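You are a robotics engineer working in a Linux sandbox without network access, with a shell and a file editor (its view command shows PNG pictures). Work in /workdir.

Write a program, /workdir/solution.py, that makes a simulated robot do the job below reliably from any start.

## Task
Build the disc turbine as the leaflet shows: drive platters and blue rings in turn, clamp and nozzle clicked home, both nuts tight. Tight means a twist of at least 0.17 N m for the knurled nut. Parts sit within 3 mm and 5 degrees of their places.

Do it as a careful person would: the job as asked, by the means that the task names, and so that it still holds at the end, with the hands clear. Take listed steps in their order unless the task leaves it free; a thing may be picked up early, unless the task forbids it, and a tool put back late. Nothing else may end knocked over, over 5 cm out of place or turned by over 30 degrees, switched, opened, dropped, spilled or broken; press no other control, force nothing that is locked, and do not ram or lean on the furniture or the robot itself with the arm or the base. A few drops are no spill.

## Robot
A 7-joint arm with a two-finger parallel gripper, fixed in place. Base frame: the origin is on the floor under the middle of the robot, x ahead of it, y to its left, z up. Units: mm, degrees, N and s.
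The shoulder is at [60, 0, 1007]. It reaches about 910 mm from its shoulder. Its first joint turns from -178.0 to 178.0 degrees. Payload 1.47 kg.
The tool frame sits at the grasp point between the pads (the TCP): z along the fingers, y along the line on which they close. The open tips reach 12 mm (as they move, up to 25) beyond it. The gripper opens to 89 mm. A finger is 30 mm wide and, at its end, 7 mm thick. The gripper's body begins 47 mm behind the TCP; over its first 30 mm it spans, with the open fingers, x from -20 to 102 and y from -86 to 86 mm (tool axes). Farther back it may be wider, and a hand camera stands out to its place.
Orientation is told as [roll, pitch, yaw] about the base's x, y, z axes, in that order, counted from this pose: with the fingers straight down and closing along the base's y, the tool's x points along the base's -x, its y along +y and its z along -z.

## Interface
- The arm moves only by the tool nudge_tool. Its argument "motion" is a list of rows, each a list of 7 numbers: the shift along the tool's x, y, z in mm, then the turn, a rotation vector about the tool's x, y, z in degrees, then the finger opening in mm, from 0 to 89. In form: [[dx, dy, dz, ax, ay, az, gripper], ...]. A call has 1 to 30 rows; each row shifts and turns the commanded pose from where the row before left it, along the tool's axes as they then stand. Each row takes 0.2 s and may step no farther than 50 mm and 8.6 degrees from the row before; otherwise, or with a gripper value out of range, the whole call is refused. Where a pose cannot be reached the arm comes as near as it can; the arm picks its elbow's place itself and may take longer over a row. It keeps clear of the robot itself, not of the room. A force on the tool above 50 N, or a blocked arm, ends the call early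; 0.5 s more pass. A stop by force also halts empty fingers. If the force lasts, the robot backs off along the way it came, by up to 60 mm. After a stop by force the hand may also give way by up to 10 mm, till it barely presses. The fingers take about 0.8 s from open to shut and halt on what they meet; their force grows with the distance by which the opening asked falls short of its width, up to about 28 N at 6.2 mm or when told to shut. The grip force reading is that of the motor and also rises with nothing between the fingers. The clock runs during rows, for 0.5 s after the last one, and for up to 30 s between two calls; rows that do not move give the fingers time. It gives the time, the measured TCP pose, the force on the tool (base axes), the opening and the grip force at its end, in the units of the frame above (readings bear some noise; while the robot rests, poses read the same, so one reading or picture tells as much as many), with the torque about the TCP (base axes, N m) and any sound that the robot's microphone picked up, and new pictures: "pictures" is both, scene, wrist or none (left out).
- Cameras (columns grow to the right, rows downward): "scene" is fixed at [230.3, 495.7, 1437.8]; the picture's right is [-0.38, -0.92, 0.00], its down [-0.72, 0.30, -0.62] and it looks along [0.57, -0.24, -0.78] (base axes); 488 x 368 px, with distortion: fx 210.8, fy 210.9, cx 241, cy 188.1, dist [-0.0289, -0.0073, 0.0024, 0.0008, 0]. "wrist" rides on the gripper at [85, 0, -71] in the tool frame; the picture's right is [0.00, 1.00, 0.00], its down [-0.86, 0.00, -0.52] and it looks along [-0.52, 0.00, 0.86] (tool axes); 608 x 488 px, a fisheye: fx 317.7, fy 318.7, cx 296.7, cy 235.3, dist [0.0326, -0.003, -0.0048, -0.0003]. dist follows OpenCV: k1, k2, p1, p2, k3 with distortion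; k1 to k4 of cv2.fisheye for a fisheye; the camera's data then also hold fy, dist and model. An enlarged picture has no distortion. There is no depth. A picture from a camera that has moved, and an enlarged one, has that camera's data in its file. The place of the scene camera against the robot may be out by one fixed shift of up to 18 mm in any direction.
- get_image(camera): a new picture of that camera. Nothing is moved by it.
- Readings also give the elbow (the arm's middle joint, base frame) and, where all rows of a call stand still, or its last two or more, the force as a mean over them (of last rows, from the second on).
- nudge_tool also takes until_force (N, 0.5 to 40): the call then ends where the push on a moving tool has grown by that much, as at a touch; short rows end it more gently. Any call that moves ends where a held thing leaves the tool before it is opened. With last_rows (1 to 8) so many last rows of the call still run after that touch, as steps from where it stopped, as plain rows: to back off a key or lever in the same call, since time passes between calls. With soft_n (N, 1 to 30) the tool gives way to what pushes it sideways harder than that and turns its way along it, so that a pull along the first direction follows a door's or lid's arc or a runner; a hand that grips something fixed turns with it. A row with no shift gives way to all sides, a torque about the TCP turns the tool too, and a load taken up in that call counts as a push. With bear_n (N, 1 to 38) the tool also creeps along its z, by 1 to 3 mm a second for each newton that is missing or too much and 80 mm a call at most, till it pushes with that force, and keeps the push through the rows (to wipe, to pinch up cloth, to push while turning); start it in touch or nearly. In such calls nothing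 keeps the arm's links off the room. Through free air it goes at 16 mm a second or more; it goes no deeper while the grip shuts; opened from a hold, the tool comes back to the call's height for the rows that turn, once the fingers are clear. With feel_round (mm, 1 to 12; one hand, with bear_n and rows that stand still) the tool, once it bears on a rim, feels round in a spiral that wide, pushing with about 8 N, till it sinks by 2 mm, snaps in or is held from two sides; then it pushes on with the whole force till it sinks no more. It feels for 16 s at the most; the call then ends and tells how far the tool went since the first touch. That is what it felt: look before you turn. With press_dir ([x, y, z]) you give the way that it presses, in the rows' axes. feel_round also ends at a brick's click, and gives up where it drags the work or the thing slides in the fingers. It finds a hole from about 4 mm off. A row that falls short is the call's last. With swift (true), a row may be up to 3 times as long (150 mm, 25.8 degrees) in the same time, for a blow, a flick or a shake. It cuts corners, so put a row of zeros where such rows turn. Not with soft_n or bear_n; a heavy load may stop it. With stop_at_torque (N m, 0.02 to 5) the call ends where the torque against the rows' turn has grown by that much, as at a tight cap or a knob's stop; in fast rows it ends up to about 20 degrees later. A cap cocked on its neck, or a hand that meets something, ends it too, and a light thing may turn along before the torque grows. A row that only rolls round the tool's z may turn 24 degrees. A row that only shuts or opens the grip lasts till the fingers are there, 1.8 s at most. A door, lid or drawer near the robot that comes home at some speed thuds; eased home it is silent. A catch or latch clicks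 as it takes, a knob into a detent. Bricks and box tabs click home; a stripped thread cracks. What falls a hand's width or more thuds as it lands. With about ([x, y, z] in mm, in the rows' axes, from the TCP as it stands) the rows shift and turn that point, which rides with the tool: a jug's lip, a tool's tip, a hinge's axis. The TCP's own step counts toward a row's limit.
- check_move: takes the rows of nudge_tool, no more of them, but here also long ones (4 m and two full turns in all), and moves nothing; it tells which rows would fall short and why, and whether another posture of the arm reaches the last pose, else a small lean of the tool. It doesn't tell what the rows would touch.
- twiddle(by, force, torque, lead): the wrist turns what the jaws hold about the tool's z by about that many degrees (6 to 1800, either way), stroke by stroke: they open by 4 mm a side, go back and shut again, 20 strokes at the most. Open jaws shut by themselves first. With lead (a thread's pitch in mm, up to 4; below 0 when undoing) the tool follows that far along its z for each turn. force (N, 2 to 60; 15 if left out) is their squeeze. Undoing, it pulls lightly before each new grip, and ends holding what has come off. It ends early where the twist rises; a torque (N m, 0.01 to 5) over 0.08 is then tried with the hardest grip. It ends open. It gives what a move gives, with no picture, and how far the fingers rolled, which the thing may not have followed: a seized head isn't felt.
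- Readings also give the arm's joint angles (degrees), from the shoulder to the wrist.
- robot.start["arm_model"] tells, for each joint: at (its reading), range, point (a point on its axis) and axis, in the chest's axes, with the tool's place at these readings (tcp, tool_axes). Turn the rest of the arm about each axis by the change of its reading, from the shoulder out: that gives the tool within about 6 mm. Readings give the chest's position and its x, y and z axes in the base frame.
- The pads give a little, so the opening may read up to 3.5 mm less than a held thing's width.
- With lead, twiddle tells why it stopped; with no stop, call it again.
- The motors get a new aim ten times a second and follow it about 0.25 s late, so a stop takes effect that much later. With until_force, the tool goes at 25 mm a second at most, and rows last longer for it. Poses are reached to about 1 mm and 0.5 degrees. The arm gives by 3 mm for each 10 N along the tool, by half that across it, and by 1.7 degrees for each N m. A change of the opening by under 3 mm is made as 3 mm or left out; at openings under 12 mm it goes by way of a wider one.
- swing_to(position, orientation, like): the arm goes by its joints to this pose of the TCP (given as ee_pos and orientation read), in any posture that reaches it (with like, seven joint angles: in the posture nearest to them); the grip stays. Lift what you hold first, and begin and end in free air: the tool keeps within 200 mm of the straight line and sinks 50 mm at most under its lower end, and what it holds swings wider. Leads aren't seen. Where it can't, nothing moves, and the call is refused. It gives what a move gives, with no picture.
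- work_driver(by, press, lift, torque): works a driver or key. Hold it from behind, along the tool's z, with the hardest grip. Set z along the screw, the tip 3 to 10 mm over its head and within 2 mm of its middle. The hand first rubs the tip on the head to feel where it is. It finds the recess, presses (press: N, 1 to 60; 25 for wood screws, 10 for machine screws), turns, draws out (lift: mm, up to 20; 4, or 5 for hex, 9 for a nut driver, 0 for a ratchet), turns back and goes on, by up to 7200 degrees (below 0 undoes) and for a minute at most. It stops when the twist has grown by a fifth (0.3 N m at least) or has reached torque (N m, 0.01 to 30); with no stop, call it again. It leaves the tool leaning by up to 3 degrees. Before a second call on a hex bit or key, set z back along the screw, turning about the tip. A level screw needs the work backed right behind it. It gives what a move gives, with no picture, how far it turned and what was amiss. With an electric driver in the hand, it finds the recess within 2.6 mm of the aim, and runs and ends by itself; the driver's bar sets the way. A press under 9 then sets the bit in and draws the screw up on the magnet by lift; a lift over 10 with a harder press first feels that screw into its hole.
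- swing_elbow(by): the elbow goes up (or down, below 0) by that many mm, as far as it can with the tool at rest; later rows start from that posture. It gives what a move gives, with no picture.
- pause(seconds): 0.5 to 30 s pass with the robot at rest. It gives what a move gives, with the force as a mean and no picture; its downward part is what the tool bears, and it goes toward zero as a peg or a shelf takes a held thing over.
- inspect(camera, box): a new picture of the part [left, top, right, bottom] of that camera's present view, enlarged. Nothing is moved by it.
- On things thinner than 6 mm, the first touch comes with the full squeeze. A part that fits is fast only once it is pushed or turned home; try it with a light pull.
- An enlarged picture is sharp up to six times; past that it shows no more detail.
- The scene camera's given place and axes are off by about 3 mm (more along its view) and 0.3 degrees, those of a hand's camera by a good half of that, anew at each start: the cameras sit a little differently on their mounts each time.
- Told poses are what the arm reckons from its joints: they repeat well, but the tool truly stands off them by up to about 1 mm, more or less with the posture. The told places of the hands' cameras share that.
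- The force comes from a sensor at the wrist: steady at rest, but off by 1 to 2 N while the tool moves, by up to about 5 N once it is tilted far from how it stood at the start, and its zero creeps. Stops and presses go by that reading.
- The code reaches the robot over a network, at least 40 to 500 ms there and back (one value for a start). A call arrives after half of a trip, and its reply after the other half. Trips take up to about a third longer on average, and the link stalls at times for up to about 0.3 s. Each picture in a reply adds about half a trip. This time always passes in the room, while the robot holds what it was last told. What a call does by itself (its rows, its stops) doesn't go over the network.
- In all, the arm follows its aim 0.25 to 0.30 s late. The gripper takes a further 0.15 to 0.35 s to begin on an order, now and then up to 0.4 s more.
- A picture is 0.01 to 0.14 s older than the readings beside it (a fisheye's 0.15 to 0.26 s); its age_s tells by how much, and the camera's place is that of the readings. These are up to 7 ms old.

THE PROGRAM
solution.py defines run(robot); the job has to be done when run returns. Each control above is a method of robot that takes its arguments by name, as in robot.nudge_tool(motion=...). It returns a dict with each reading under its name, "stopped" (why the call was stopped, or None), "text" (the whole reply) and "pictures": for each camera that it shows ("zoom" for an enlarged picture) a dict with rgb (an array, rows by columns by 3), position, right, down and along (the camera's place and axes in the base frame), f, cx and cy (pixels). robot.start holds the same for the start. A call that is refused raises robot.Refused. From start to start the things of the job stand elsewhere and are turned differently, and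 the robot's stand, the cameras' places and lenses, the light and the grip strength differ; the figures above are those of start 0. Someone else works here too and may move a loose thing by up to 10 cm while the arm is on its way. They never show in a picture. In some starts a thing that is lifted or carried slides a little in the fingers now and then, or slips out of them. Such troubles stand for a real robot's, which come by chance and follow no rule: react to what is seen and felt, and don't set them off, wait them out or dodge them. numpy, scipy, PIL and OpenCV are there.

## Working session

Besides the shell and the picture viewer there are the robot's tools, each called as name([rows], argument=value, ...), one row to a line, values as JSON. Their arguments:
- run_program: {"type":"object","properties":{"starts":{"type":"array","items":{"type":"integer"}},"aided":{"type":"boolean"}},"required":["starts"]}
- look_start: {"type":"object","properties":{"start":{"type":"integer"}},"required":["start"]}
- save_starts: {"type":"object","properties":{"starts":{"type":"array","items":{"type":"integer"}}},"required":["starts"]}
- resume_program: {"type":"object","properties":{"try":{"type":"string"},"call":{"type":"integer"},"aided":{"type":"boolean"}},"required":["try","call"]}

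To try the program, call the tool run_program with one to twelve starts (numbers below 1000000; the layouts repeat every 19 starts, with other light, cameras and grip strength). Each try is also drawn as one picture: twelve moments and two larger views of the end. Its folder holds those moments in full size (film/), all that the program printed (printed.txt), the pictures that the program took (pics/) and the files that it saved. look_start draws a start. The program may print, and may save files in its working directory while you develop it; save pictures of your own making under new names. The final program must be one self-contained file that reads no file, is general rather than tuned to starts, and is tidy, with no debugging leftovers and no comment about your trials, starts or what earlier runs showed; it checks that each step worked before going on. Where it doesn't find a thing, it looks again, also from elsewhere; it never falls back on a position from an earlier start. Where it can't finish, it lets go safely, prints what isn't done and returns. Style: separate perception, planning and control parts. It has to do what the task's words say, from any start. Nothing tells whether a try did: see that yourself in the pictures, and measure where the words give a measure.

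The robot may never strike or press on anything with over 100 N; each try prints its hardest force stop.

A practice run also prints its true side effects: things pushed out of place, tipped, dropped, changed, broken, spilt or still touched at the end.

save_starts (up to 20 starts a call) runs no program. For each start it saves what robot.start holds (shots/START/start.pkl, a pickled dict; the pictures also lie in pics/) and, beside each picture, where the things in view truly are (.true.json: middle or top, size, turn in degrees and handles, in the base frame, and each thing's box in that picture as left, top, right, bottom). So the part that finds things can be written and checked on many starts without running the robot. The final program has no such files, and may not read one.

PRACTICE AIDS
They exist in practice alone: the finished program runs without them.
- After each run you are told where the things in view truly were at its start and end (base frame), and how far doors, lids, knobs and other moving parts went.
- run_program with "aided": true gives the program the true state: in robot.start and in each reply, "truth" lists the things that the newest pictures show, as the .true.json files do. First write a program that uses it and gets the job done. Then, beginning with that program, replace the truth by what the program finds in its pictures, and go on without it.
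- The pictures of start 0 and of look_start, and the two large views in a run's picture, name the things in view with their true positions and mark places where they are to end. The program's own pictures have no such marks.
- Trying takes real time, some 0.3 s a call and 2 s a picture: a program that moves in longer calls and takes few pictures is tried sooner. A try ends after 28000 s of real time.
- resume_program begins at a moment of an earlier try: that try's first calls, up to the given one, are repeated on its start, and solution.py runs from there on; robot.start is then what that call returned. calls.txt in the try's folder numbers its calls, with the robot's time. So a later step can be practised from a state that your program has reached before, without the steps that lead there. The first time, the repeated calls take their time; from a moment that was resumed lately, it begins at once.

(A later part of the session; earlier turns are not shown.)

```bash
cd /workdir && cat src/f_eyes.py && cat dev/tstray.py dev/tcases.py
```

```text
def attitudes_of(kind):
    """The ways in which a part may lie."""
    step, steepest = (10, 50) if kind.large else (15, 90 if kind.reversible else 180)
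    found = []
    for tilt in range(0, steepest + 1, step):
        count = max(1, round(360 * np.sin(np.radians(tilt)) / step))
        for way in np.arange(count) * 360 / count:
            for spin in range(0, kind.period or 1, (8 if tilt else 4) if kind.large else 30):
                found.append(turn(heading(way) * tilt) @ turn(UP * (way + spin)))
    if kind.flanks:
        upsets = [180 * heading(0), *(90 * heading(flank + 90 + roll) for flank in kind.flanks for roll in (-4, 4))]
        found += [turn(UP * yaw) @ turn(upset) for upset in upsets for yaw in range(0, 360, 4)]
    return found


def settled(thing):
    """The same thing, told the right way up if it has none, and upright if it is nearly so."""
    if thing.kind is CASING and abs(tilt_of(thing.pose) - 90) < 30:
        return Thing(TOPPLED_CASING, thing.pose, thing.score)
    middle = make_pose((0, 0, thing.kind.shape.height / 2))
    pose = thing.pose @ middle
    if thing.kind.reversible and tilt_of(pose) > 90:
        pose = pose @ make_pose(axes=turn((180, 0, 0)))
    if np.sin(np.radians(min(tilt_of(pose), 90))) * thing.kind.shape.radius < 0.8:
        pose = upright(*pose[:3, 3], yaw_of(pose))
    return Thing(thing.kind, pose @ inverse(middle), thing.score)


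def by_its_inlet(matcher, pose):
    """The casing's pose and its score: its clear body fits at any turn and either end up, so the inlet decides."""
    def brass(option):
        return sum(view.brass_within(CASING.shape, option) for view in matcher.views)

    options = []
    for end in (pose, pose @ make_pose(UP * CASING_TOP, turn((0, 180, 0)))):
        spun = max((end @ upright(0, 0, 0, spin) for spin in range(0, 360, 2)), key=brass)
        options.append(matcher.refine(matcher.refine(spun, ANYHOW), ANYHOW))
    best = max(options, key=lambda option: brass(option) * matcher.evidence(option))
    return best, matcher.score(best)


def find_stray(views, kind, point, span, heights, known):
    """A part that lies in any way within span of a point and is none of the known things."""
    matcher, cell = Matcher(views, kind.shape, blockers_near(point, known)), np.clip(kind.shape.radius / 16, 0.6, 2)
    slab = grid_of(around(span, cell), around(span, cell), around(6.1 * cell, cell))[:, :3] + point * LEVEL
    regions = [slab + UP * height for height in np.arange(heights[0] + 5 * cell, heights[1] + 6 * cell, 13 * cell)]
    for fit in matcher.free_fits(attitudes_of(kind), regions, cell):
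        thing = Thing(kind, *(by_its_inlet(matcher, fit[0]) if kind is CASING else fit))
        weakest = min(Matcher([view], kind.shape, matcher.blockers).score(thing.pose) for view in views)
        plausible = weakest > 0.6 * kind.likeness and thing.points[:, 2].min() > heights[0] - 3
        if plausible and not any(map(thing.overlaps, known)):
            return settled(thing)
    return Thing(kind, make_pose(point))


class Eyes:
    """Takes pictures with the wrist camera and measures things in them."""

    def __init__(self, robot, arm):
        self.robot, self.arm = robot, arm
        self.lens = View.of(robot.start["pictures"]["wrist"], np.eye(4), [])
        self.mount = inverse(arm.pose) @ self.lens.camera
        self.mount_error = np.eye(4)

    def view_of(self, picture):
        return View.of(picture, self.mount_error, [(hand_shape(round(self.arm.width)), self.arm.pose)])

    def whole(self):
        return self.view_of(self.robot.get_image(camera="wrist")["pictures"]["wrist"])

    def enlarged(self, points, margin=8.0):
        """An enlarged view of some points and a margin round them."""
        self.lens.camera = self.arm.pose @ self.mount
        pixels, size = self.lens.project(points), np.array(self.lens.rgb.shape[1::-1])
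        half = np.ptp(pixels, axis=0).max() / 2 + margin * self.lens.pixels_per_mm(points.mean(0))
        half = np.clip(half, 40, 0.42 * size.min())
        middle = np.clip((pixels.min(0) + pixels.max(0)) / 2, half, size - half)
        box = [int(value) for value in (*(middle - half), *(middle + half))]
        picture = self.robot.inspect(camera="wrist", box=box)["pictures"]["zoom"]
        return self.view_of(picture).reduced(points.mean(0), 6.0)

    def measure(self, thing, others, span, view=None, depth=0.0):
        """A resting thing as a new picture shows it, if it is within span, and in height within depth, of its pose."""
        view = view or self.enlarged(thing.points, span + 3)
        slack = UPRIGHT if depth else ON_BENCH if tilt_of(thing.pose) < 0.5 else NEARBY
        turns = around(3, 1) if thing.kind.large else around(30, 10) if thing.kind.period else [0]
        guesses = [thing.pose @ upright(0, 0, height, yaw) for yaw in turns for height in around(depth, 2)]
        matcher = Matcher([view], thing.kind.shape, blockers_near(thing.face, others))
        return Thing(thing.kind, *matcher.best_fit(guesses, grid_of(around(span, 1), around(span, 1)), slack,
                                                   keep=2, tries=14 if slack is NEARBY else 3))

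    def measure_pushed(self, thing):
        """A large thing that has been pushed along the bench, roughly, from a whole picture."""
        guesses = [thing.pose @ upright(x, y, 0, yaw) for x, y in product(around(88, 44), repeat=2)
                   for yaw in around(88, 4) if np.hypot(x, y) < 110]
        matcher = Matcher([self.whole()], thing.kind.shape)
        return Thing(thing.kind, *matcher.best_fit(guesses, grid_of(around(21, 3), around(21, 3)), ON_BENCH,
                                                   tries=60, resolution=0.4, reaches=(5, 4, 3, 2, 1, 1)))

    def measure_held(self, kind, hold, span):
        """The part between the fingers, if it has slid by no more than span from its pose in the tool frame."""
        tool = self.arm.pose
        expected = tool @ hold
        view = self.enlarged(carry(expected, kind.shape.points), span + 4)
        matcher = Matcher([view], kind.shape, pivot=(0, 0, max(kind.tips, 0) + 1), axes=tool[:3, :3])
        spins = around(span, 2) if kind.large else around(3 * span, 6) if kind.period else [0]
        guesses = [matcher.changed(expected @ upright(0, 0, 0, spin), np.array([0, 0, 0, 0, swivel, 0]))
                   for spin in spins for swivel in around(3 * span - 6, 3)]
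        shifts = grid_of(around(span, 1), around(1, 1), around(span, 1))
        return Thing(kind, *matcher.best_fit(guesses, shifts, (2, 1, 0.5, 0.5, 2, 3), keep=2, tries=4))

    def measure_seated(self, kind, seat, depth, others):
        """A part that is on its pin or in its socket, at most depth short of its seat."""
        view = self.enlarged(carry(seat, kind.shape.points), 8 + depth / 4)
        yaws = around(30, 10) if kind is NOZZLE else (0, 180) if kind is CASING else (0,)
        guesses = [seat @ upright(0, 0, height, yaw) for yaw in yaws for height in np.arange(0, depth + 4, 7)]
        shifts = grid_of(around(1, 1), around(1, 1), around(3, 1))
        matcher = Matcher([view], kind.shape, blockers_near(seat[:3, 3], others))
        return Thing(kind, *matcher.best_fit(guesses, shifts, (1, 1, 3, 2, 2, 3)))


exec(open('/workdir/dev/lib.py').read())
K={k.name:k for k in KINDS}; ims=[]
for a in sys.argv[1:]:
    d,_,ns=a.partition(':'); S=pickle.load(open(f'/workdir/runs/{d}/strays.pkl','rb'))
    for n in (map(int,ns.split(',')) if ns else range(len(S))):
        s=S[n]; t0=time.time(); k=K[s['kind']]
        V=[View(cv2.imdecode(rgb,1),f,c,None,cam,[(hand_shape(89),tool)]) for rgb,f,c,cam,tool in s['views']]
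        known=[Thing(K[a],b,c) for a,b,c in s['known']]
        r=find_stray(V,k,s['point'],s['span'],s['heights'],known)
        tr={(*t['centre'],t.get('tilt')) for t in s['truth'] if t['name'].endswith(k.name) and np.hypot(*(np.array(t['centre'][:2])-s['point'][:2]))<s['span']*1.5 and not any(q.kind is k and np.linalg.norm(carry(q.pose,(0,0,k.shape.height/2))-t['centre'])<2.5 for q in known)}
        print(d,n,k.name,s['point'].round(),f'{r.score:.2f}',carry(r.pose,(0,0,k.shape.height/2)).round(1),round(tilt_of(r.pose)),'truth',tr,f'{time.time()-t0:.0f}s',flush=True)
        ims+=[overlay(v,[(k.shape,r.pose)],2,bool(os.environ.get('CROP')),blockers_near(s['point'],known),f'{n} {k.name} {r.score:.2f}') for v in V]
sheet(ims,'/tmp/a.png',min(len(ims),int(os.environ.get('C',4))),int(os.environ.get('S',380)))
# tcases.py kind[,kind] [patch.py] [part/n]: replays every recorded stray search whose part truly lay within the span
exec(open('/workdir/dev/lib.py').read())
if len(sys.argv)>2 and sys.argv[2]!='-': exec(open(sys.argv[2]).read())
K={k.name:k for k in KINDS}; ok=0; tot=0; cases=[]
for f in sorted(glob.glob('/workdir/runs/*/strays.pkl')):
    d=f.split('/')[-2]; seen=set()
    for n,s in enumerate(pickle.load(open(f,'rb'))):
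        if s['kind'] not in sys.argv[1].split(',') or 'heights' not in s: continue
        k=K[s['kind']]; known=[Thing(K[a],b,c) for a,b,c in s['known']]
        tr={(*t['centre'],t.get('tilt')) for t in s['truth'] if t['name'].endswith(k.name) and np.abs(np.array(t['centre'][:2])-s['point'][:2]).max()<s['span'] and not any(q.kind is k and np.linalg.norm(carry(q.pose,(0,0,k.shape.height/2))-t['centre'])<2.5 for q in known)}
        if len(tr)!=1: continue
        tr=tr.pop()
        if (tr,s['span']) in seen: continue
        seen.add((tr,s['span'])); cases.append((d,n,s,k,known,tr))
if len(sys.argv)>3: a,b=map(int,sys.argv[3].split('/')); cases=cases[a::b]
for d,n,s,k,known,tr in cases:
    t0=time.time()
    V=[View(cv2.imdecode(rgb,1),f,c,None,cam,[(hand_shape(89),tool)]) for rgb,f,c,cam,tool in s['views']]
    r=find_stray(V,k,s['point'],s['span'],s['heights'],known)
    mid=carry(r.pose,(0,0,k.shape.height/2)); tt=tr[3] or 0
    dt=abs(tilt_of(r.pose)-tt); dt=min(dt,abs(180-tt-tilt_of(r.pose))) if k.reversible else dt
    good=r.seen and np.linalg.norm(mid-tr[:3])<(3 if k is not CASING else 12) and dt<6; ok+=good; tot+=1
    print('ok ' if good else 'BAD',d,n,k.name,f'{r.score:.2f}',[round(Matcher([v],k.shape,blockers_near(s['point'],known)).score(r.pose)/k.likeness,2) for v in V],mid.round(),round(tilt_of(r.pose)),tuple(int(v or 0) for v in tr),f'{time.time()-t0:.0f}s',flush=True)
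print(ok,'of',tot)
```

```bash
cd /workdir && python3 dev/tstray.py 026_start304:2,6 && cat src/e_fit.py
```

```text
026_start304 2 nut [344. 214. 755.] 0.39 [343.  209.5 750.3] 177 truth set() 12s
026_start304 6 nut [308. 526. 761.] 0.38 [317.7 523.9 786.4] 64 truth set() 8s
# How far a fit may shift along x, y, z and turn about them.
ON_BENCH = (5, 5, 1, 0.02, 0.02, 10)
UPRIGHT = (5, 5, 5, 0.02, 0.02, 10)
NEARBY = (5, 5, 0.5, 1, 1, 10)
ANYHOW = (9, 9, 9, 20, 20, 20)


class Matcher:
    """Lays the edges of one shape onto the edges in some views."""

    def __init__(self, views, shape, blockers=(), pivot=None, axes=np.eye(3)):
        """Poses are changed by shifts along the axes and by turns about them at the part's pivot."""
        self.views, self.shape, self.blockers, self.axes = list(views), shape, list(blockers), axes
        self.pivot = np.array((0, 0, shape.height / 2) if pivot is None else pivot, float)

    def reduced(self, pose, pixels_per_mm):
        views = [view.reduced(carry(pose, self.pivot), pixels_per_mm) for view in self.views]
        return Matcher(views, self.shape, self.blockers, self.pivot, self.axes)

    def changed(self, pose, change):
        pivot, rotation = carry(pose, self.pivot), turn(self.axes @ change[3:])
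        return make_pose(pivot + self.axes @ change[:3] + rotation @ (pose[:3, 3] - pivot), rotation @ pose[:3, :3])

    def change_between(self, start, end):
        return np.r_[(carry(end, self.pivot) - carry(start, self.pivot)) @ self.axes,
                     turn_vector(end[:3, :3] @ start[:3, :3].T) @ self.axes]

    def support(self, pose):
        """From 0 to 1 for each visible edge point of the shape: how well the views bear it out."""
        found = []
        for view in self.views:
            _, pixels, normals = view.edges_of(self.shape, pose, self.blockers)
            if len(pixels):
                play = max(0.8, 0.25 * view.pixels_per_mm(carry(pose, self.pivot)))
                offset, weight = view.nearest_edges(pixels, normals, 2.5 * play)
                found.extend(weight * np.exp(-0.5 * (offset / play) ** 2))
        return np.array(found)

    def score(self, pose):
        """From 0 to 1: the share of the shape's visible edges that the views bear out."""
        support = self.support(pose)
        return float(support.sum() / max(len(support), 0.15 * len(self.shape.points) * len(self.views)))

    def evidence(self, pose):
        """How many edge points fit beyond chance; unlike the score, it compares poses that show unlike much."""
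        return float(np.sum(self.support(pose) - 0.1))

    def scan(self, pose, changes, keep=1):
        """The best of many small changes of a pose, as pairs of merit and pose."""
        pivot = carry(pose, self.pivot)
        rotations, shifts = turn(changes[:, 3:] @ self.axes.T), changes[:, :3] @ self.axes.T
        total, count = np.zeros(len(changes)), 10
        for view in self.views:
            points, _, normals = view.edges_of(self.shape, pose, self.blockers)
            if len(points):
                every = 1 + len(points) // 250
                moved = np.einsum("cij,pj->pci", rotations, points[::every] - pivot) + pivot + shifts
                total += view.edge_strength(view.project(moved), normals[::every]).sum(0)
                count += len(moved)
        best = []
        for _ in range(keep):
            index = total.argmax()
            best.append((total[index] / count, self.changed(pose, changes[index])))
            total[np.linalg.norm((changes - changes[index]) * (1, 1, 1, 0.2, 0.2, 0.2), axis=1) < 2.1] = -1
        return best

    def equations(self, view, pose, reach):
        """Edge points, the directions in which they should move, by how many mm, and weights."""
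        points, pixels, normals = view.edges_of(self.shape, pose, self.blockers)
        if not len(points):
            return points, points, np.zeros(0), np.zeros(0)
        scale = view.pixels_per_mm(carry(pose, self.pivot))
        reach = max(1.5, reach * scale)
        offset, weight = view.nearest_edges(pixels, normals, reach)
        pull = np.stack([((view.project(points + 0.01 * axis) - pixels) * normals).sum(1) for axis in np.eye(3)], 1)
        noise = np.hypot(1.0 / scale, 0.25)
        return points, pull * 100 / scale, offset / scale, weight / (1 + (3 * offset / reach) ** 2) / noise ** 2

    def leverage(self, points, pull, pose):
        moment = np.cross(points - carry(pose, self.pivot), pull)
        return np.c_[pull @ self.axes, np.radians(moment @ self.axes)]

    def refine(self, pose, slack, reaches=(1.5, 1.0, 0.7, 0.5, 0.35), expected=None):
        """Least-squares fit; slack tells how far each of the six values may stray from the expected pose."""
        expected = pose if expected is None else expected
        stiffness = np.diag(1.0 / np.square(slack))
        for reach in reaches:
            left, right = stiffness.copy(), stiffness @ self.change_between(pose, expected)
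            for view in self.views:
                points, pull, offset, weight = self.equations(view, pose, reach)
                rows = self.leverage(points, pull, pose)
                left += rows.T @ (rows * weight[:, None])
                right += rows.T @ (offset * weight)
            pose = self.changed(pose, np.linalg.solve(left, right))
        return pose

    def best_of(self, poses, slack, **options):
        """Refines each pose and gives the best with its score."""
        fits = [self.refine(pose, slack, **options) for pose in poses]
        return max(((pose, self.score(pose)) for pose in fits), key=lambda fit: fit[1])

    def best_fit(self, guesses, changes, slack, keep=1, tries=3, resolution=1.3, **options):
        """Scans round each guess, refines the most promising poses and gives the best with its score."""
        coarse = self.reduced(guesses[0], resolution)
        leads = [lead for guess in guesses for lead in coarse.scan(guess, changes, keep)]
        leads.sort(key=lambda lead: -lead[0])
        return self.best_of([pose for _, pose in leads[:tries]], slack, **options)

    def free_fits(self, attitudes, regions, cell):
        """Likely poses, the best first, and their scores, from each attitude on each place of some small regions."""
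        def posed(place, axes):
            return make_pose(place - axes @ self.pivot, axes)

        coarse, finer = (self.reduced(make_pose(regions[0].mean(0)), fineness / cell) for fineness in (1, 2))
        maps, leads = [view.edge_maps(self.blockers) for view in coarse.views], []
        for places in regions:
            middle, pixels = places.mean(0), [np.rint(view.project(places)).astype(int) for view in coarse.views]
            for axes in attitudes:
                merit = np.prod([view.response(edges, self.shape, posed(middle, axes), middle, *at.T)
                                 for view, edges, at in zip(coarse.views, maps, pixels)], 0)
                leads.append((merit.max(), places[merit.argmax()], axes))
        poses, taken = [], Counter()
        for _, place, axes in sorted(leads, key=lambda lead: -lead[0]):  # the best of all, then the best elsewhere
            spot = tuple(place // (10 * cell))
            taken[spot] += 1
            if len(poses) < (110 if taken[spot] <= 3 else 60):
                poses.append(finer.refine(posed(place, axes), ANYHOW, cell * np.array([2.5, 2, 1.5, 1, 1])))
        poses = [self.refine(self.refine(pose, ANYHOW), ANYHOW) for pose in sorted(poses, key=finer.evidence)[-14:]]
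        return [(pose, self.score(pose)) for pose in sorted(poses, key=self.evidence, reverse=True)]


def calibrate_camera(views, sightings, bench):
    """The error of the camera's mount and the base itself, from sightings of the base from several sides."""
    told = [view.camera for view in views]
    matcher = Matcher([view.corrected(np.eye(4)) for view in views], BASE.shape)
    rows = np.vstack([np.c_[np.eye(3)[:, :2], -camera[:3, :3]] for camera in told])
    seen = np.concatenate([base.pose[:3, 3] - UP * bench for base in sightings])
    x, y, *shift = np.linalg.lstsq(rows, seen, rcond=None)[0]
    base_pose, error = upright(x, y, bench, yaw_of(sightings[0].pose)), np.r_[shift, 0, 0, 0]
    stiffness = np.diag(1.0 / np.square([20, 20, 0.001, 0.003, 0.003, 10, 2, 2, 3, 0.08, 0.08, 0.08]))
    for reach in (1.5, 1.0, 0.7, 0.5, 0.5):
        left, right = stiffness.copy(), stiffness @ np.r_[np.zeros(6), -error]
        for view, camera in zip(matcher.views, told):
            view.camera = camera @ make_pose(error[:3], turn(error[3:]))
            points, pull, offset, weight = matcher.equations(view, base_pose, reach)
            axes = view.camera[:3, :3]
            rows = np.c_[matcher.leverage(points, pull, base_pose),
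                         -pull @ axes, -np.radians(np.cross(points - view.eye, pull) @ axes)]
            left += rows.T @ (rows * weight[:, None])
            right += rows.T @ (offset * weight)
        change = np.linalg.solve(left, right)
        base_pose, error = matcher.changed(base_pose, change[:6]), error + change[6:]
    return make_pose(error[:3], turn(error[3:])), Thing(BASE, base_pose, matcher.score(base_pose))
```

View /tmp/a.png

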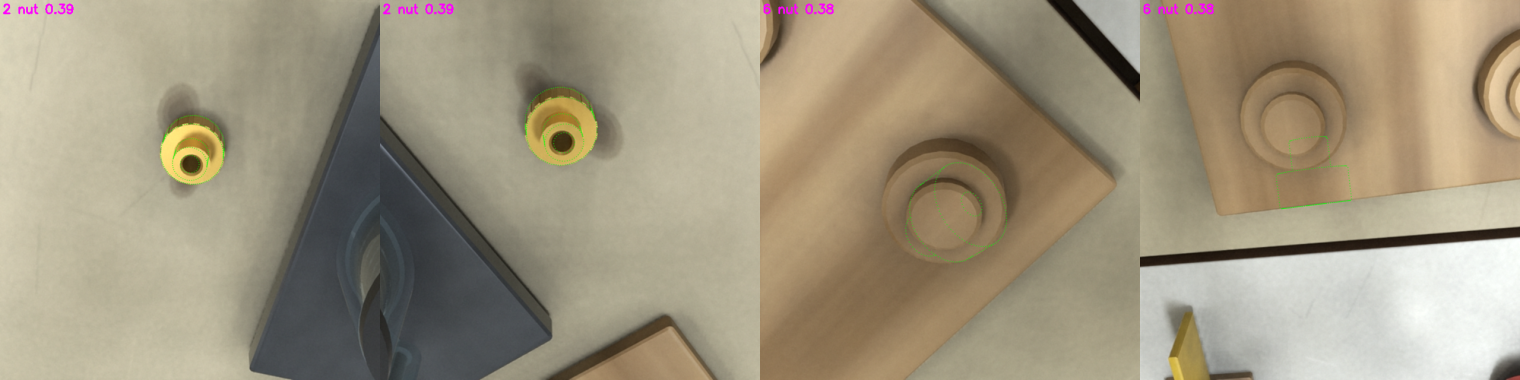

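```bash
cd /workdir && cat src/c_parts.py && ls runs/026_start304 && grep -n -i "nut" runs/026_start304/printed.txt | head -40
```

```text
BENCH_HEIGHT = 740.0  # nominal; measured by touch before any part is picked up
PLATE_TOP, COLLAR_TOP, SPINDLE_TOP, STUD_TOP = 15.3, 18.8, 52.5, 78.3
STUD_X, INLET_Y = 52.0, -51.0
FLANGE_TOP, HUB_SHOULDER, HUB_TOP = 4.0, 31.5, 37.5
CASING_TOP, INLET_TOP, SPIGOT_LENGTH, COVER_THICKNESS = 44.7, 45.1, 8.5, 6.0
THREAD_PITCH = 1.0
WIDEST_OPENING = 89.0


def ears(radius, web, height):
    return [solid for side in (-1, 1) for solid in (
        Tube(radius, 0, height, 3.6, at=(side * STUD_X, 0)),
        block(42 * side - 4, 42 * side + 4, -web, web, 0, height))]


@dataclass(frozen=True, eq=False)
class Kind:
    """What is known of one sort of part."""
    name: str
    count: int
    shape: Shape
    colour: str               # of the round face by which it is spotted
    face: tuple               # middle of that face
    face_radii: tuple
    width: float = 0.0        # between the fingers
    waist: float = 0.0        # height over its underside at which it is gripped
    tips: float = 0.0         # height down to which the finger tips may reach
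    period: float = 0.0       # turn after which it looks the same; 0 if it is round
    grip_yaws: tuple = ()     # turns of the hand against the part; any if there are none
    ground: str = "bench"     # colour round its face
    rest: float = 0.0         # height over the bench at which it waits
    likeness: float = 0.45    # score from which an enlarged picture is taken to show it
    steady: float = 45.0      # tilt from which it still drops back onto its underside
    flanks: tuple = ()        # headings in its own frame that may point down when a large part lies on its side

    @property
    def large(self):
        return self.shape.radius > 50

    @property
    def reversible(self):
        return len(self.shape.solids) == 1


BASE = Kind("base", 1, Shape(
    [block(-79.9, 79.9, -54.95, 54.95, 3.8, 13.7), Tube(10.6, PLATE_TOP, COLLAR_TOP),
     Tube(2.97, COLLAR_TOP, SPINDLE_TOP, chamfer=1.0),
     *(Tube(2.97, PLATE_TOP, STUD_TOP, at=(x, 0), chamfer=1.0) for x in (-STUD_X, STUD_X))], spacing=1.5),
    "brass", (0, 0, COLLAR_TOP), (0, 10.6), period=180, ground="grey", likeness=0.3)
HUB = Kind("hub", 1, Shape(
    [Tube(16.95, 0, FLANGE_TOP, 3.3), Tube(12.1, FLANGE_TOP, HUB_SHOULDER, 3.3, chamfer=1.8),
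     Tube(7.0, HUB_SHOULDER, HUB_TOP, 3.3, chamfer=1.2)]),
    "steel", (0, 0, 6), (0, 16), width=24.2, waist=29.0, tips=10.0, steady=26)
PLATTER = Kind("platter", 5, Shape([Tube(32.47, 0, 1.55, 12.52)]),
               "grey", (0, 0, 1.5), (12.5, 32.5), width=65.0, waist=0.8, tips=-4.3, ground="wood", rest=21.0)
RING = Kind("ring", 4, Shape([Tube(16.97, 0, 4.0, 13.0)]),
            "blue", (0, 0, 3.5), (13, 17), width=34.0, waist=2.0, tips=-1.2, ground="wood", rest=18.0)
CLAMP = Kind("clamp", 1, Shape([Tube(16.46, 0, 3.4, 13.0), Tube(16.46, 3.4, 9.0, 7.35)]),
             "red", (0, 0, 7), (7.3, 16.5), width=33.0, waist=5.0, tips=1.4)
CASING = Kind("casing", 1, Shape(
    [block(-8.9, 8.9, -58.9, -39.3, 0, 38.8), Tube(8.0, 38.8, INLET_TOP, 5.9, at=(0, INLET_Y))],
    clear=[Tube(39.95, 0, CASING_TOP, 35.0), *ears(9.0, 6.0, CASING_TOP)], spacing=2.0),
    "brass", (0, INLET_Y + 1, 30), (0, 10), width=80.0, waist=33.0, tips=22.0,
    period=360, grip_yaws=(45, 135, 225, 315), likeness=0.27, flanks=(53, 127, 223, 270, 317))
TOPPLED_CASING = replace(CASING, width=CASING_TOP, waist=CASING_TOP / 2, likeness=0.24)  # gripped by its end faces
NOZZLE = Kind("nozzle", 1, Shape(
    [Tube(4.5, 0, SPIGOT_LENGTH), hexagon(14.0, SPIGOT_LENGTH, 17.5, 0.9), Tube(3.3, 17.5, 19.6),
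     *(Tube(4.2, z, z + 4, 2.15, chamfer=0.85, rise=3.65) for z in (19.5, 23.5, 27.5))], spacing=0.7),
    "brass", (0, 0, 17), (0, 7.5), width=14.0, waist=16.0, tips=9.8,
    period=60, grip_yaws=tuple(range(0, 360, 60)), likeness=0.36, steady=6)
COVER = Kind("cover", 1, Shape(
    [Tube(39.95, 0, COVER_THICKNESS, 9.9), Tube(15.0, COVER_THICKNESS, 22.0, 9.9),
     *ears(9.95, 7.0, COVER_THICKNESS)], spacing=1.5),
    "dark", (0, 0, 6), (0, 40), width=30.0, waist=17.0, tips=8.5, period=180, likeness=0.4)
NUT = Kind("nut", 2, Shape([Tube(6.2, 0, 10.0, 3.35), Tube(11.68, 10.0, 21.0, 3.35)], spacing=0.8),
           "brass", (0, 0, 18), (0, 11.7), width=23.4, waist=15.5, tips=10.0, likeness=0.41, steady=11)
KINDS = (BASE, CASING, COVER, PLATTER, RING, CLAMP, HUB, NUT, NOZZLE)


@dataclass(eq=False)
class Thing:
    """One part in one pose; the score tells how well the pictures bear that out."""
    kind: Kind
    pose: np.ndarray
    score: float = 0.0

    @property
    def face(self):
        return carry(self.pose, self.kind.face)

    @property
    def waist(self):
        return carry(self.pose, (0, 0, self.kind.waist))

    @property
    def points(self):
        return carry(self.pose, self.kind.shape.points)

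    @property
    def seen(self):
        return self.score >= self.kind.likeness

    def overlaps(self, other):
        inside = other.kind.shape.contains(carry(inverse(other.pose) @ self.pose, self.kind.shape.skin))
        return inside.mean() > 0.2 or self.is_same(other)

    def is_same(self, other):
        return self.kind is other.kind and np.linalg.norm(self.waist - other.waist) < 3


def holder_points(things):
    """Points on the wooden board with pegs on which some platters or rings wait."""
    kind, places = things[0].kind, np.array([thing.pose[:3, 3] for thing in things])
    middle, size, yaw = cv2.minAreaRect(np.float32(places[:, :2]))
    pose, (x, y) = upright(*middle, places[0, 2] - kind.rest, yaw), np.array(size) / 2 + kind.shape.radius + 7
    pegs = [Tube(radius, 9, kind.rest + height, at=place[:2])
            for place in carry(inverse(pose), places) for radius, height in ((16, 0), (12, 4))]
    return carry(pose, Shape([block(-x, x, -y, y, 0, 9), *pegs]).skin)


def tip_reach(opening):
    """How far the finger tips stand out beyond the TCP: the fingers swing on 55 mm links."""
    return float(np.sqrt(55.0 ** 2 - (35.5 - (WIDEST_OPENING - opening) / 2) ** 2) - 29.7)


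@lru_cache(maxsize=None)
def hand_shape(opening):
    """Fingers, links and body of the gripper in the tool frame."""
    tip, solids = tip_reach(opening), [block(-40, 40, -62, 62, -130, -50)]
    for side in (-1, 1):
        for half, inner, outer, back, front in ((16, 0, 10, 48, -0.7), (18, 0, 24, 62, 48), (22, -8, 46, 90, 60)):
            span = sorted(side * (opening / 2 - 0.5 + y) for y in (inner, outer))
            solids.append(block(-half, half, *span, tip - back, tip - front))
    return Shape(solids, spacing=5.0)


calls.txt
film
film.png
fits0.jpg
fits1.jpg
fits2.jpg
fits3.jpg
fits4.jpg
fits5.jpg
fits6.jpg
fits7.jpg
fits8.jpg
log.pkl
pics
printed.txt
solution.py
strays.pkl
40:   stock bas[423, 277]0.69 cas[556, 4]0.39 cov[693, 190]0.67 pla[327, 522]0.81 pla[269, 459]0.73 pla[367, 429]0.72 pla[212, 395]0.49 pla[309, 365]0.42 rin[511, 131]0.66 rin[471, 89]0.59 rin[550, 173]0.56 rin[589, 216]0.52 cla[161, 325]0.71 hub[303, 236]0.51 nut[515, 343]0.66 nut[415, 157]0.51 noz[613, 315]0.34
458:== nut 1
462:     fit nut score 0.72 at [415.77 157.14 739.82] yaw -0.0 tilt 0.0 change [ 0.78  0.05  0.38  0.    0.   -0.  ]
466:     fit nut score 0.09 at [417.43 160.03 740.03] yaw -0.0 tilt 0.0 change [ 1.66  2.89  0.21  0.   -0.    0.  ]
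467:nut 1: it is no longer where it was seen
474:   stray nut near [416. 157. 755.] score 0.00 mid [415.77 157.14 765.82] tilt 0 13s
501:   stray nut near [344. 214. 755.] score 0.39 mid [342.95 209.46 750.27] tilt 177 10s
507:   stray nut near [472. 300. 744.] score 0.00 mid [472.   300.   754.94] tilt 0 11s
515:   stray nut near [346. 234. 784.] score 0.00 mid [346.   234.   794.94] tilt 0 11s
521:   stray nut near [442. 322. 784.] score 0.00 mid [442.   322.   794.94] tilt 0 12s
529:   stray nut near [308. 526. 761.] score 0.38 mid [317.67 523.89 786.37] tilt 64 7s
535:   stray nut near [ 812. -240.  755.] score 0.26 mid [ 822.48 -245.02  748.15] tilt 47 7s
541:   stray nut near [ 697. -110.  755.] score 0.00 mid [ 696.69 -110.17  765.44] tilt 0 8s
567:   stray nut near [172. 750. 784.] score 0.00 mid [172.   750.   794.94] tilt 0 8s
573:   stray nut near [ 866. -202.  784.] score 0.00 mid [ 866.   -202.    794.94] tilt 0 8s
579:   stray nut near [230. 692. 784.] score 0.00 mid [230.   692.   794.94] tilt 0 8s
585:   stray nut near [210. 764. 744.] score 0.00 mid [210.   764.   754.94] tilt 0 7s
612:   stray nut near [272. 622. 784.] score 0.00 mid [272.   622.   794.94] tilt 0 7s
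618:   stray nut near [172. 704. 784.] score 0.25 mid [179.17 682.47 786.53] tilt 46 7s
624:   stray nut near [192. 684. 784.] score 0.00 mid [192.   684.   794.94] tilt 0 8s
630:   stray nut near [124. 758. 784.] score 0.00 mid [124.   758.   794.94] tilt 0 8s
636:   stray nut near [218. 812. 744.] score 0.00 mid [218.   812.   754.94] tilt 0 8s
642:   stray nut near [238. 794. 744.] score 0.00 mid [238.   794.   754.94] tilt 0 6s
648:   stray nut near [182. 732. 761.] score 0.00 mid [182.   732.   771.94] tilt 0 7s
654:   stray nut near [274. 702. 744.] score 0.00 mid [274.   702.   754.94] tilt 0 7s
660:   stray nut near [210. 720. 761.] score 0.00 mid [210.   720.   771.94] tilt 0 7s
666:   stray nut near [250. 730. 744.] score 0.00 mid [250.   730.   754.94] tilt 0 7s
672:   stray nut near [210. 788. 761.] score 0.00 mid [210.   788.   771.94] tilt 0 7s
679:   stray nut near [ 138. -668.  761.] score 0.00 mid [ 138.   -668.    771.94] tilt 0 8s
706:   stray nut near [196. 804. 744.] score 0.00 mid [196.   804.   754.94] tilt 0 8s
712:   stray nut near [194. 784. 761.] score 0.00 mid [194.   784.   771.94] tilt 0 9s
718:   stray nut near [286. 608. 784.] score 0.00 mid [286.   608.   794.94] tilt 0 9s
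726:   stray nut near [312. 664. 744.] score 0.00 mid [312.   664.   754.94] tilt 0 9s
732:   stray nut near [290. 686. 744.] score 0.00 mid [290.   686.   754.94] tilt 0 9s
738:   stray nut near [ 654. -372.  761.] score 0.00 mid [ 654.   -372.    771.94] tilt 0 8s
746:   stray nut near [ 676. -388.  761.] score 0.00 mid [ 676.   -388.    771.94] tilt 0 8s
752:   stray nut near [ 632. -356.  784.] score 0.00 mid [ 632.   -356.    794.94] tilt 0 8s
758:   stray nut near [ 698. -404.  761.] score 0.00 mid [ 698.   -404.    771.94] tilt 0 7s
759:Giving up: the nut was not found. Not done: nut 1, nut 2.
```

```bash
cd /workdir && cat src/j_task.py
```

```text
ATTEMPTS = 14
TIGHT_TWISTS = np.linspace(0.28, 0.2, 12)  # N m; each time the fingers slip on the nut, the next one is tried
ENTRY_SHIFTS = [np.zeros(3)] * 2 + [radius * heading(137.5 * k) for k, radius in enumerate(np.linspace(0.5, 1.6, 9))]


class Builder:
    """Does the steps of the leaflet, and checks each."""

    def __init__(self, robot):
        self.layout, space = Layout(), Workspace(robot.start)
        self.arm = Arm(robot, space)
        self.eyes = Eyes(robot, self.arm)
        self.planner = Planner(space, self.layout)
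        self.scout = Scout(self.arm, self.eyes, self.planner)
        self.steps = assembly_steps()
        self.held = None        # the part between the fingers, told in the tool frame
        self.on_seat = False    # whether the present part is on its pin or in its socket
        self.last_place = None  # where it was last known to be

    def build(self):
        self.scout.survey()
        while self.steps:
            self.complete(self.steps[0])
            self.steps.pop(0)

    def complete(self, step):
        """Does one step; after a setback it goes on from wherever the part then is."""
        self.on_seat, self.last_place, self.arm.sounds, self.planner.failed = False, None, "", []
        for attempt in range(ATTEMPTS):
            try:
                self.arm.unwind(self.layout.base.pose)
                if not self.on_seat:
                    self.fetch(step)
                if not self.on_seat:
                    self.insert(step)
                if step.fastening:
                    self.fasten(step)
                self.release()
                return self.check(step, tolerance=min(1.8 + 0.4 * attempt, 3.0))
            except Setback as setback:
                print(f"{step.name}: {setback}")
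                self.retreat(step)
        raise Defeat(f"the {step.name} could not be fitted")

    def retreat(self, step):
        """Gets the hand back to travel height after a setback."""
        with suppress(Setback):
            if self.held and (self.on_seat or not self.arm.holds(self.held.kind)):
                self.on_seat = flat_distance(self.arm.pose @ self.held.pose, self.layout.seat_of(step)) < 6
                self.release()
            self.arm.rise(rest=2)

    def withdraw(self):
        """Puts down what the hand still holds and takes it clear."""
        with suppress(Setback):
            if self.held:
                self.set_down()
        self.arm.follow(straight(self.arm.aim, raised(over(self.arm.aim), 60), 25, gentle=True))

    # ---- taking a part ----

    def fetch(self, step):
        """Gets hold of the part so that it can be fitted; one that lies on its side is first stood up."""
        for _ in range(8):
            if not self.held:
                thing = self.locate(step)
                if self.on_seat:
                    return
                self.take(thing, self.layout.seat_of(step))
            elif self.held.kind is step.kind and self.can_be_fitted(step):
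                return
            else:
                self.set_down()
        raise Setback("it could not be stood up")

    def can_be_fitted(self, step):
        _, cost = self.planner.fitting(step.kind, self.held.pose, self.layout.seat_of(step), self.arm.side)
        within_leans = LEANS[0] - 5 < slant_of(self.held.pose) < LEANS[-1] + 5
        return tilt_of(self.arm.aim @ self.held.pose) < 8 or (cost < AWKWARD and within_leans)

    def locate(self, step):
        """The part for a step: the one that was begun with, if there is one, else the nearest."""
        waiting = [thing for thing in self.layout.loose if thing.kind is step.kind]
        if self.last_place is None and waiting:
            thing = min(waiting, key=lambda thing: self.planner.space.polar(thing.pose)[1])
            self.layout.loose.remove(thing)
            return thing
        thing = self.scout.search(step.kind, self.last_place)
        gap = thing.pose[:3, 3] - self.layout.seat_of(step)[:3, 3]
        self.on_seat = np.linalg.norm(gap[:2]) < 2.5 and gap[2] < step.landing + 1.8 and tilt_of(thing.pose) < 10
        return thing

    def sight(self, thing, span):
        """Measures a waiting part anew."""
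        self.last_place = thing.waist
        thing = self.eyes.measure(thing, self.layout.things(), span)
        if not thing.seen:
            raise Setback("it is no longer where it was seen")
        return thing

    def take(self, thing, seat):
        """Picks a part up, measuring it twice on the way down."""
        self.last_place, failed = thing.waist, self.planner.failed
        grasp = self.planner.best_grasp(thing, seat, self.arm.side)
        if len(failed) >= (1 if grasp.hazard > 1.8 * AWKWARD else 3):
            return self.drag(thing)
        hold, self.arm.opening = inverse(grasp.tool) @ thing.pose, grasp.opening
        self.arm.travel(over(grasp.tool))
        thing = self.sight(thing, 9.0)
        if thing.kind is NOZZLE:  # its flats show only from near by
            grasp = self.planner.best_grasp(thing, seat, self.arm.side)
            hold, self.arm.opening = inverse(grasp.tool) @ thing.pose, grasp.opening
            self.arm.travel(over(grasp.tool))
        tool = thing.pose @ inverse(hold)
        failed.append(tool)
        clearance = thing.points[:, 2].max() + 35 - tool[2, 3]
        if self.arm.lower(tool, (clearance, 4.9), (clearance, 1), (clearance, 1)) > clearance + 3:
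            raise Setback("the hand met something")
        thing = self.sight(thing, 3.0)
        self.close_on(thing, thing.pose @ inverse(hold))
        lifted = raised(self.arm.aim, 9)
        self.arm.run(straight(self.arm.aim, lifted, 3.1) + straight(lifted, over(lifted), 20, gentle=True), rest=0)
        failed.clear()

    def drag(self, thing):
        """Draws a part that the fingers cannot get round into the open."""
        tool, shift = self.planner.dragging(thing)
        self.planner.failed.clear()
        self.arm.opening = 0.0
        self.arm.travel(over(tool))
        if self.arm.lower(tool, (5, 4.9), (-4, 1.0), force=3.0) < 4:
            self.arm.wipe(shift)
            self.last_place = thing.waist + 0.6 * shift
        self.arm.rise()

    def close_on(self, thing, tool):
        """Comes down to a grasp and checks by the opening that the part is held."""
        if self.arm.lower(tool, (5, 4.9), (0, 2.0)) > 2.5:
            raise Setback("the fingers met something")
        self.arm.grip(PLATTER.width - 9 if thing.kind is PLATTER else 0)  # shut fingers would reach under a platter
        hold = inverse(self.arm.pose) @ thing.pose
        hold[1, 3] -= carry(inverse(self.arm.pose), thing.waist)[1]
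        self.held = Thing(thing.kind, hold)
        if not self.arm.holds(thing.kind):
            raise Setback("the fingers did not close on it")

    def release(self):
        if self.held:
            self.last_place = carry(self.arm.pose, self.held.waist)
            self.arm.grip(opening_for(self.held.kind))
            self.held = None
            if lean_of(self.arm.aim) > 40:  # rising at once, the fingers could hook under it
                self.arm.run(straight(self.arm.aim, self.arm.aim @ make_pose((0, 0, -50)), 10), rest=0)
            self.arm.rise(rest=2)

    def look_at_held(self):
        """Measures how the part now sits between the fingers."""
        kind = self.held.kind
        if not self.arm.holds(kind):
            raise Setback("it has slipped out")
        held = self.eyes.measure_held(kind, self.held.pose, 4)
        if held.score < 1.2 * kind.likeness:
            held = max(held, self.eyes.measure_held(kind, self.held.pose, 11), key=lambda thing: thing.score)
        if held.score > 0.7 * kind.likeness:
            self.held.pose = inverse(self.arm.pose) @ held.pose
        return Thing(kind, self.arm.pose @ self.held.pose)

    def set_down(self):
        """Puts the held part on a free place of the bench."""
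        lift = max(self.held.points[:, 2].max() - 55, 0)  # a part that hangs far below the fingers is carried higher
        self.arm.travel(raised(over(self.arm.aim), lift), 20)
        for _ in range(2):
            self.look_at_held()
            tool = self.planner.resting_place(self.held.kind, self.held.pose, self.arm.aim)
            self.arm.travel(raised(over(tool), lift), 30)
        if self.arm.lower(tool, (12, 4.9), (-6, 0.8), force=3.5) > 5 + lift / 4:
            raise Setback("the place for putting it down is not free")
        self.release()

    # ---- fitting it ----

    def insert(self, step):
        """Brings the held part over its seat and lowers it; where it meets the pin's end, it is aimed anew."""
        for _ in range(3):
            spin, _ = self.planner.fitting(step.kind, self.held.pose, self.layout.seat_of(step), self.arm.side)
            self.arm.travel(over(self.layout.seat_of(step) @ spin @ inverse(self.held.pose)), 30)
            if self.scout.track_base(self.look_at_held()):
                break
        legs = [(step.depth + 3, 4.9), (step.landing - 6, 1.0)]
        if step.depth > 13:
            legs[1:1] = [(step.depth - 3, 1.0), (4, 3.0)]
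        for shift in ENTRY_SHIFTS:
            tool = shifted(self.layout.seat_of(step) @ spin @ inverse(self.held.pose), shift)
            short = self.arm.lower(tool, *legs)
            if step.landing + 3 < short < step.depth - 3:
                short = self.arm.lower(tool, *legs)
            if step.fastening == "plug" and short < step.depth:  # under a push the socket's mouth guides it in
                self.push_home()
                short = 0.0 if self.arm.clicked else self.look_at_held().pose[2, 3] - self.layout.seat_of(step)[2, 3]
            if short < max(step.depth - 3, (step.depth + step.landing) / 2, 3.3):
                self.arm.ease_off()
                self.on_seat = True
                return
            self.arm.run(straight(self.arm.aim, raised(self.arm.aim, 6), 3.1))
            self.look_at_held()
        if step.fastening:
            self.set_down()
        raise Setback("it did not go in")

    def fasten(self, step):
        """Brings a part that is on its pin or in its socket home."""
        if step.fastening == "thread":
            if not self.held or lean_of(self.arm.aim) > 3:
                self.regrip(step)
            return self.screw_down()
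        if step.fastening == "plug" and not self.arm.clicked:  # it has to be held, for it does not stand by itself
            if not self.held:
                self.regrip(step)
            self.push_home()
        self.release()
        for _ in range(3):
            if not self.arm.clicked:
                self.press_on_top(step)
        if not self.arm.clicked:
            print(f"{step.name}: no click was heard under the full push")

    def sight_on_seat(self, step):
        """The part of this step as it sits on its pin or in its socket."""
        seat = self.layout.seat_of(step)
        if lean_of(self.arm.aim) > 15 or flat_distance(self.arm.aim, seat) > 30:
            self.arm.travel(self.planner.viewpoints(seat[:3, 3])[self.arm.side > 180])
        thing = self.eyes.measure_seated(step.kind, seat, step.depth, self.layout.things())
        if not thing.seen or tilt_of(thing.pose) > 12 or any(map(thing.is_same, self.layout.things())):
            self.on_seat, self.last_place = False, seat[:3, 3]
            raise Setback("it is not on its seat")
        return thing

    def regrip(self, step):
        """Takes a part that is on its seat with upright fingers, and bears on it."""
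        self.release()
        thing = self.sight_on_seat(step)
        thing.pose = upright(*thing.waist[:2], thing.pose[2, 3], yaw_of(thing.pose))
        tool = self.planner.upright_grasp(thing).tool
        self.arm.opening = opening_for(step.kind)
        self.arm.travel(over(tool))
        self.close_on(thing, tool)
        self.arm.probe((raised(self.arm.aim, self.layout.seat_of(step)[2, 3] - thing.pose[2, 3] - 6), 1.0), force=5.0)
        self.arm.ease_off()

    def press_on_top(self, step):
        """Presses a part home with the finger tips."""
        thing = self.sight_on_seat(step)
        self.arm.opening = 16.0 if step.kind is CLAMP else 0.0
        tool = self.planner.pressing(carry(thing.pose, UP * step.kind.shape.height), self.arm.opening, self.arm.side)
        self.arm.travel(over(tool))
        if self.arm.lower(tool, (4, 4.9), (-4, 1.0), force=4.0) > 4:
            raise Setback("the fingers met something")
        self.push_home()
        self.arm.rise()
        self.arm.grip(opening_for(step.kind))

    def push_home(self):
        """Pushes in stages till a click is heard, steering against the arm's sideways give."""
        start = self.arm.pose
        inwards = -heading(self.planner.space.polar(start)[0])
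        for _ in range(12):
            if self.arm.clicked or self.arm.force[2] > 33 or start[2, 3] - self.arm.pose[2, 3] > 8:
                break
            steer = (0.7 * (start[:3, 3] - self.arm.pose[:3, 3]) + 0.3 * self.arm.force) * LEVEL
            if self.arm.follow(straight(self.arm.aim, shifted(self.arm.aim, steer + inwards - 2.5 * UP), 2.0)):
                break
        self.arm.ease_off()

    def screw_down(self):
        """Runs the nut down with a light grip, stroke by stroke, and tightens it with a firm one."""
        start, axis, roll = self.arm.aim, make_pose(self.held.waist), self.arm.joints[6]
        back, forth = self.planner.stroke(start, -140 - roll, 140 - roll)
        middle, light, sunk = (back + forth) / 2, self.arm.width - 2.5, 0.0

        def rolled(last, stride):
            first = middle + wrap(yaw_of(inverse(start) @ self.arm.aim) - middle)
            angles = np.linspace(first, last, int(abs(last - first) / stride) + 2)
            return [start @ axis @ upright(0, 0, sunk, angle) @ inverse(axis) for angle in angles]

        def stroke(opening, last, stride, torque):
            poses = [self.arm.aim, *rolled(back, 23.5)]
            reason = self.arm.follow(poses + poses[-1:] * 2, [NUT.width + 7] * (len(poses) + 1) + [opening])
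            reason = reason or self.arm.follow(rolled(last, stride)[1:], stop_at_torque=torque - min(self.arm.twist, 0))
            if reason and "torque" not in reason:
                raise Setback(reason)
            return bool(reason)

        for twist in TIGHT_TWISTS.tolist():
            while sunk < 9 and not stroke(light, forth, 23.5, 0.07):
                sunk += THREAD_PITCH * (forth - back) / 360
            if stroke(0.0, min(back + 58, forth), 2.0, twist):
                return
        raise Setback("it did not come tight")

    def check(self, step, tolerance):
        """Looks whether the part sits on its seat, with the hand off it."""
        thing = self.sight_on_seat(step)
        gap = thing.pose[:3, 3] - self.layout.seat_of(step)[:3, 3]
        if np.linalg.norm(gap[:2]) > tolerance + 1 or abs(gap[2]) > tolerance or tilt_of(thing.pose) > 4.5:
            if not step.fastening:
                self.regrip(step)
            raise Setback("it does not sit right")
        self.layout.add_fitted(Thing(thing.kind, shifted(thing.pose, -gap / 2)))  # the gap is part play, part error


def run(robot):
    builder = Builder(robot)
    try:
        builder.build()
        print("The turbine is built.")
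    except (Setback, Defeat) as reason:
        print(f"Giving up: {reason}. Not done: {', '.join(step.name for step in builder.steps)}.")
    builder.withdraw()
```

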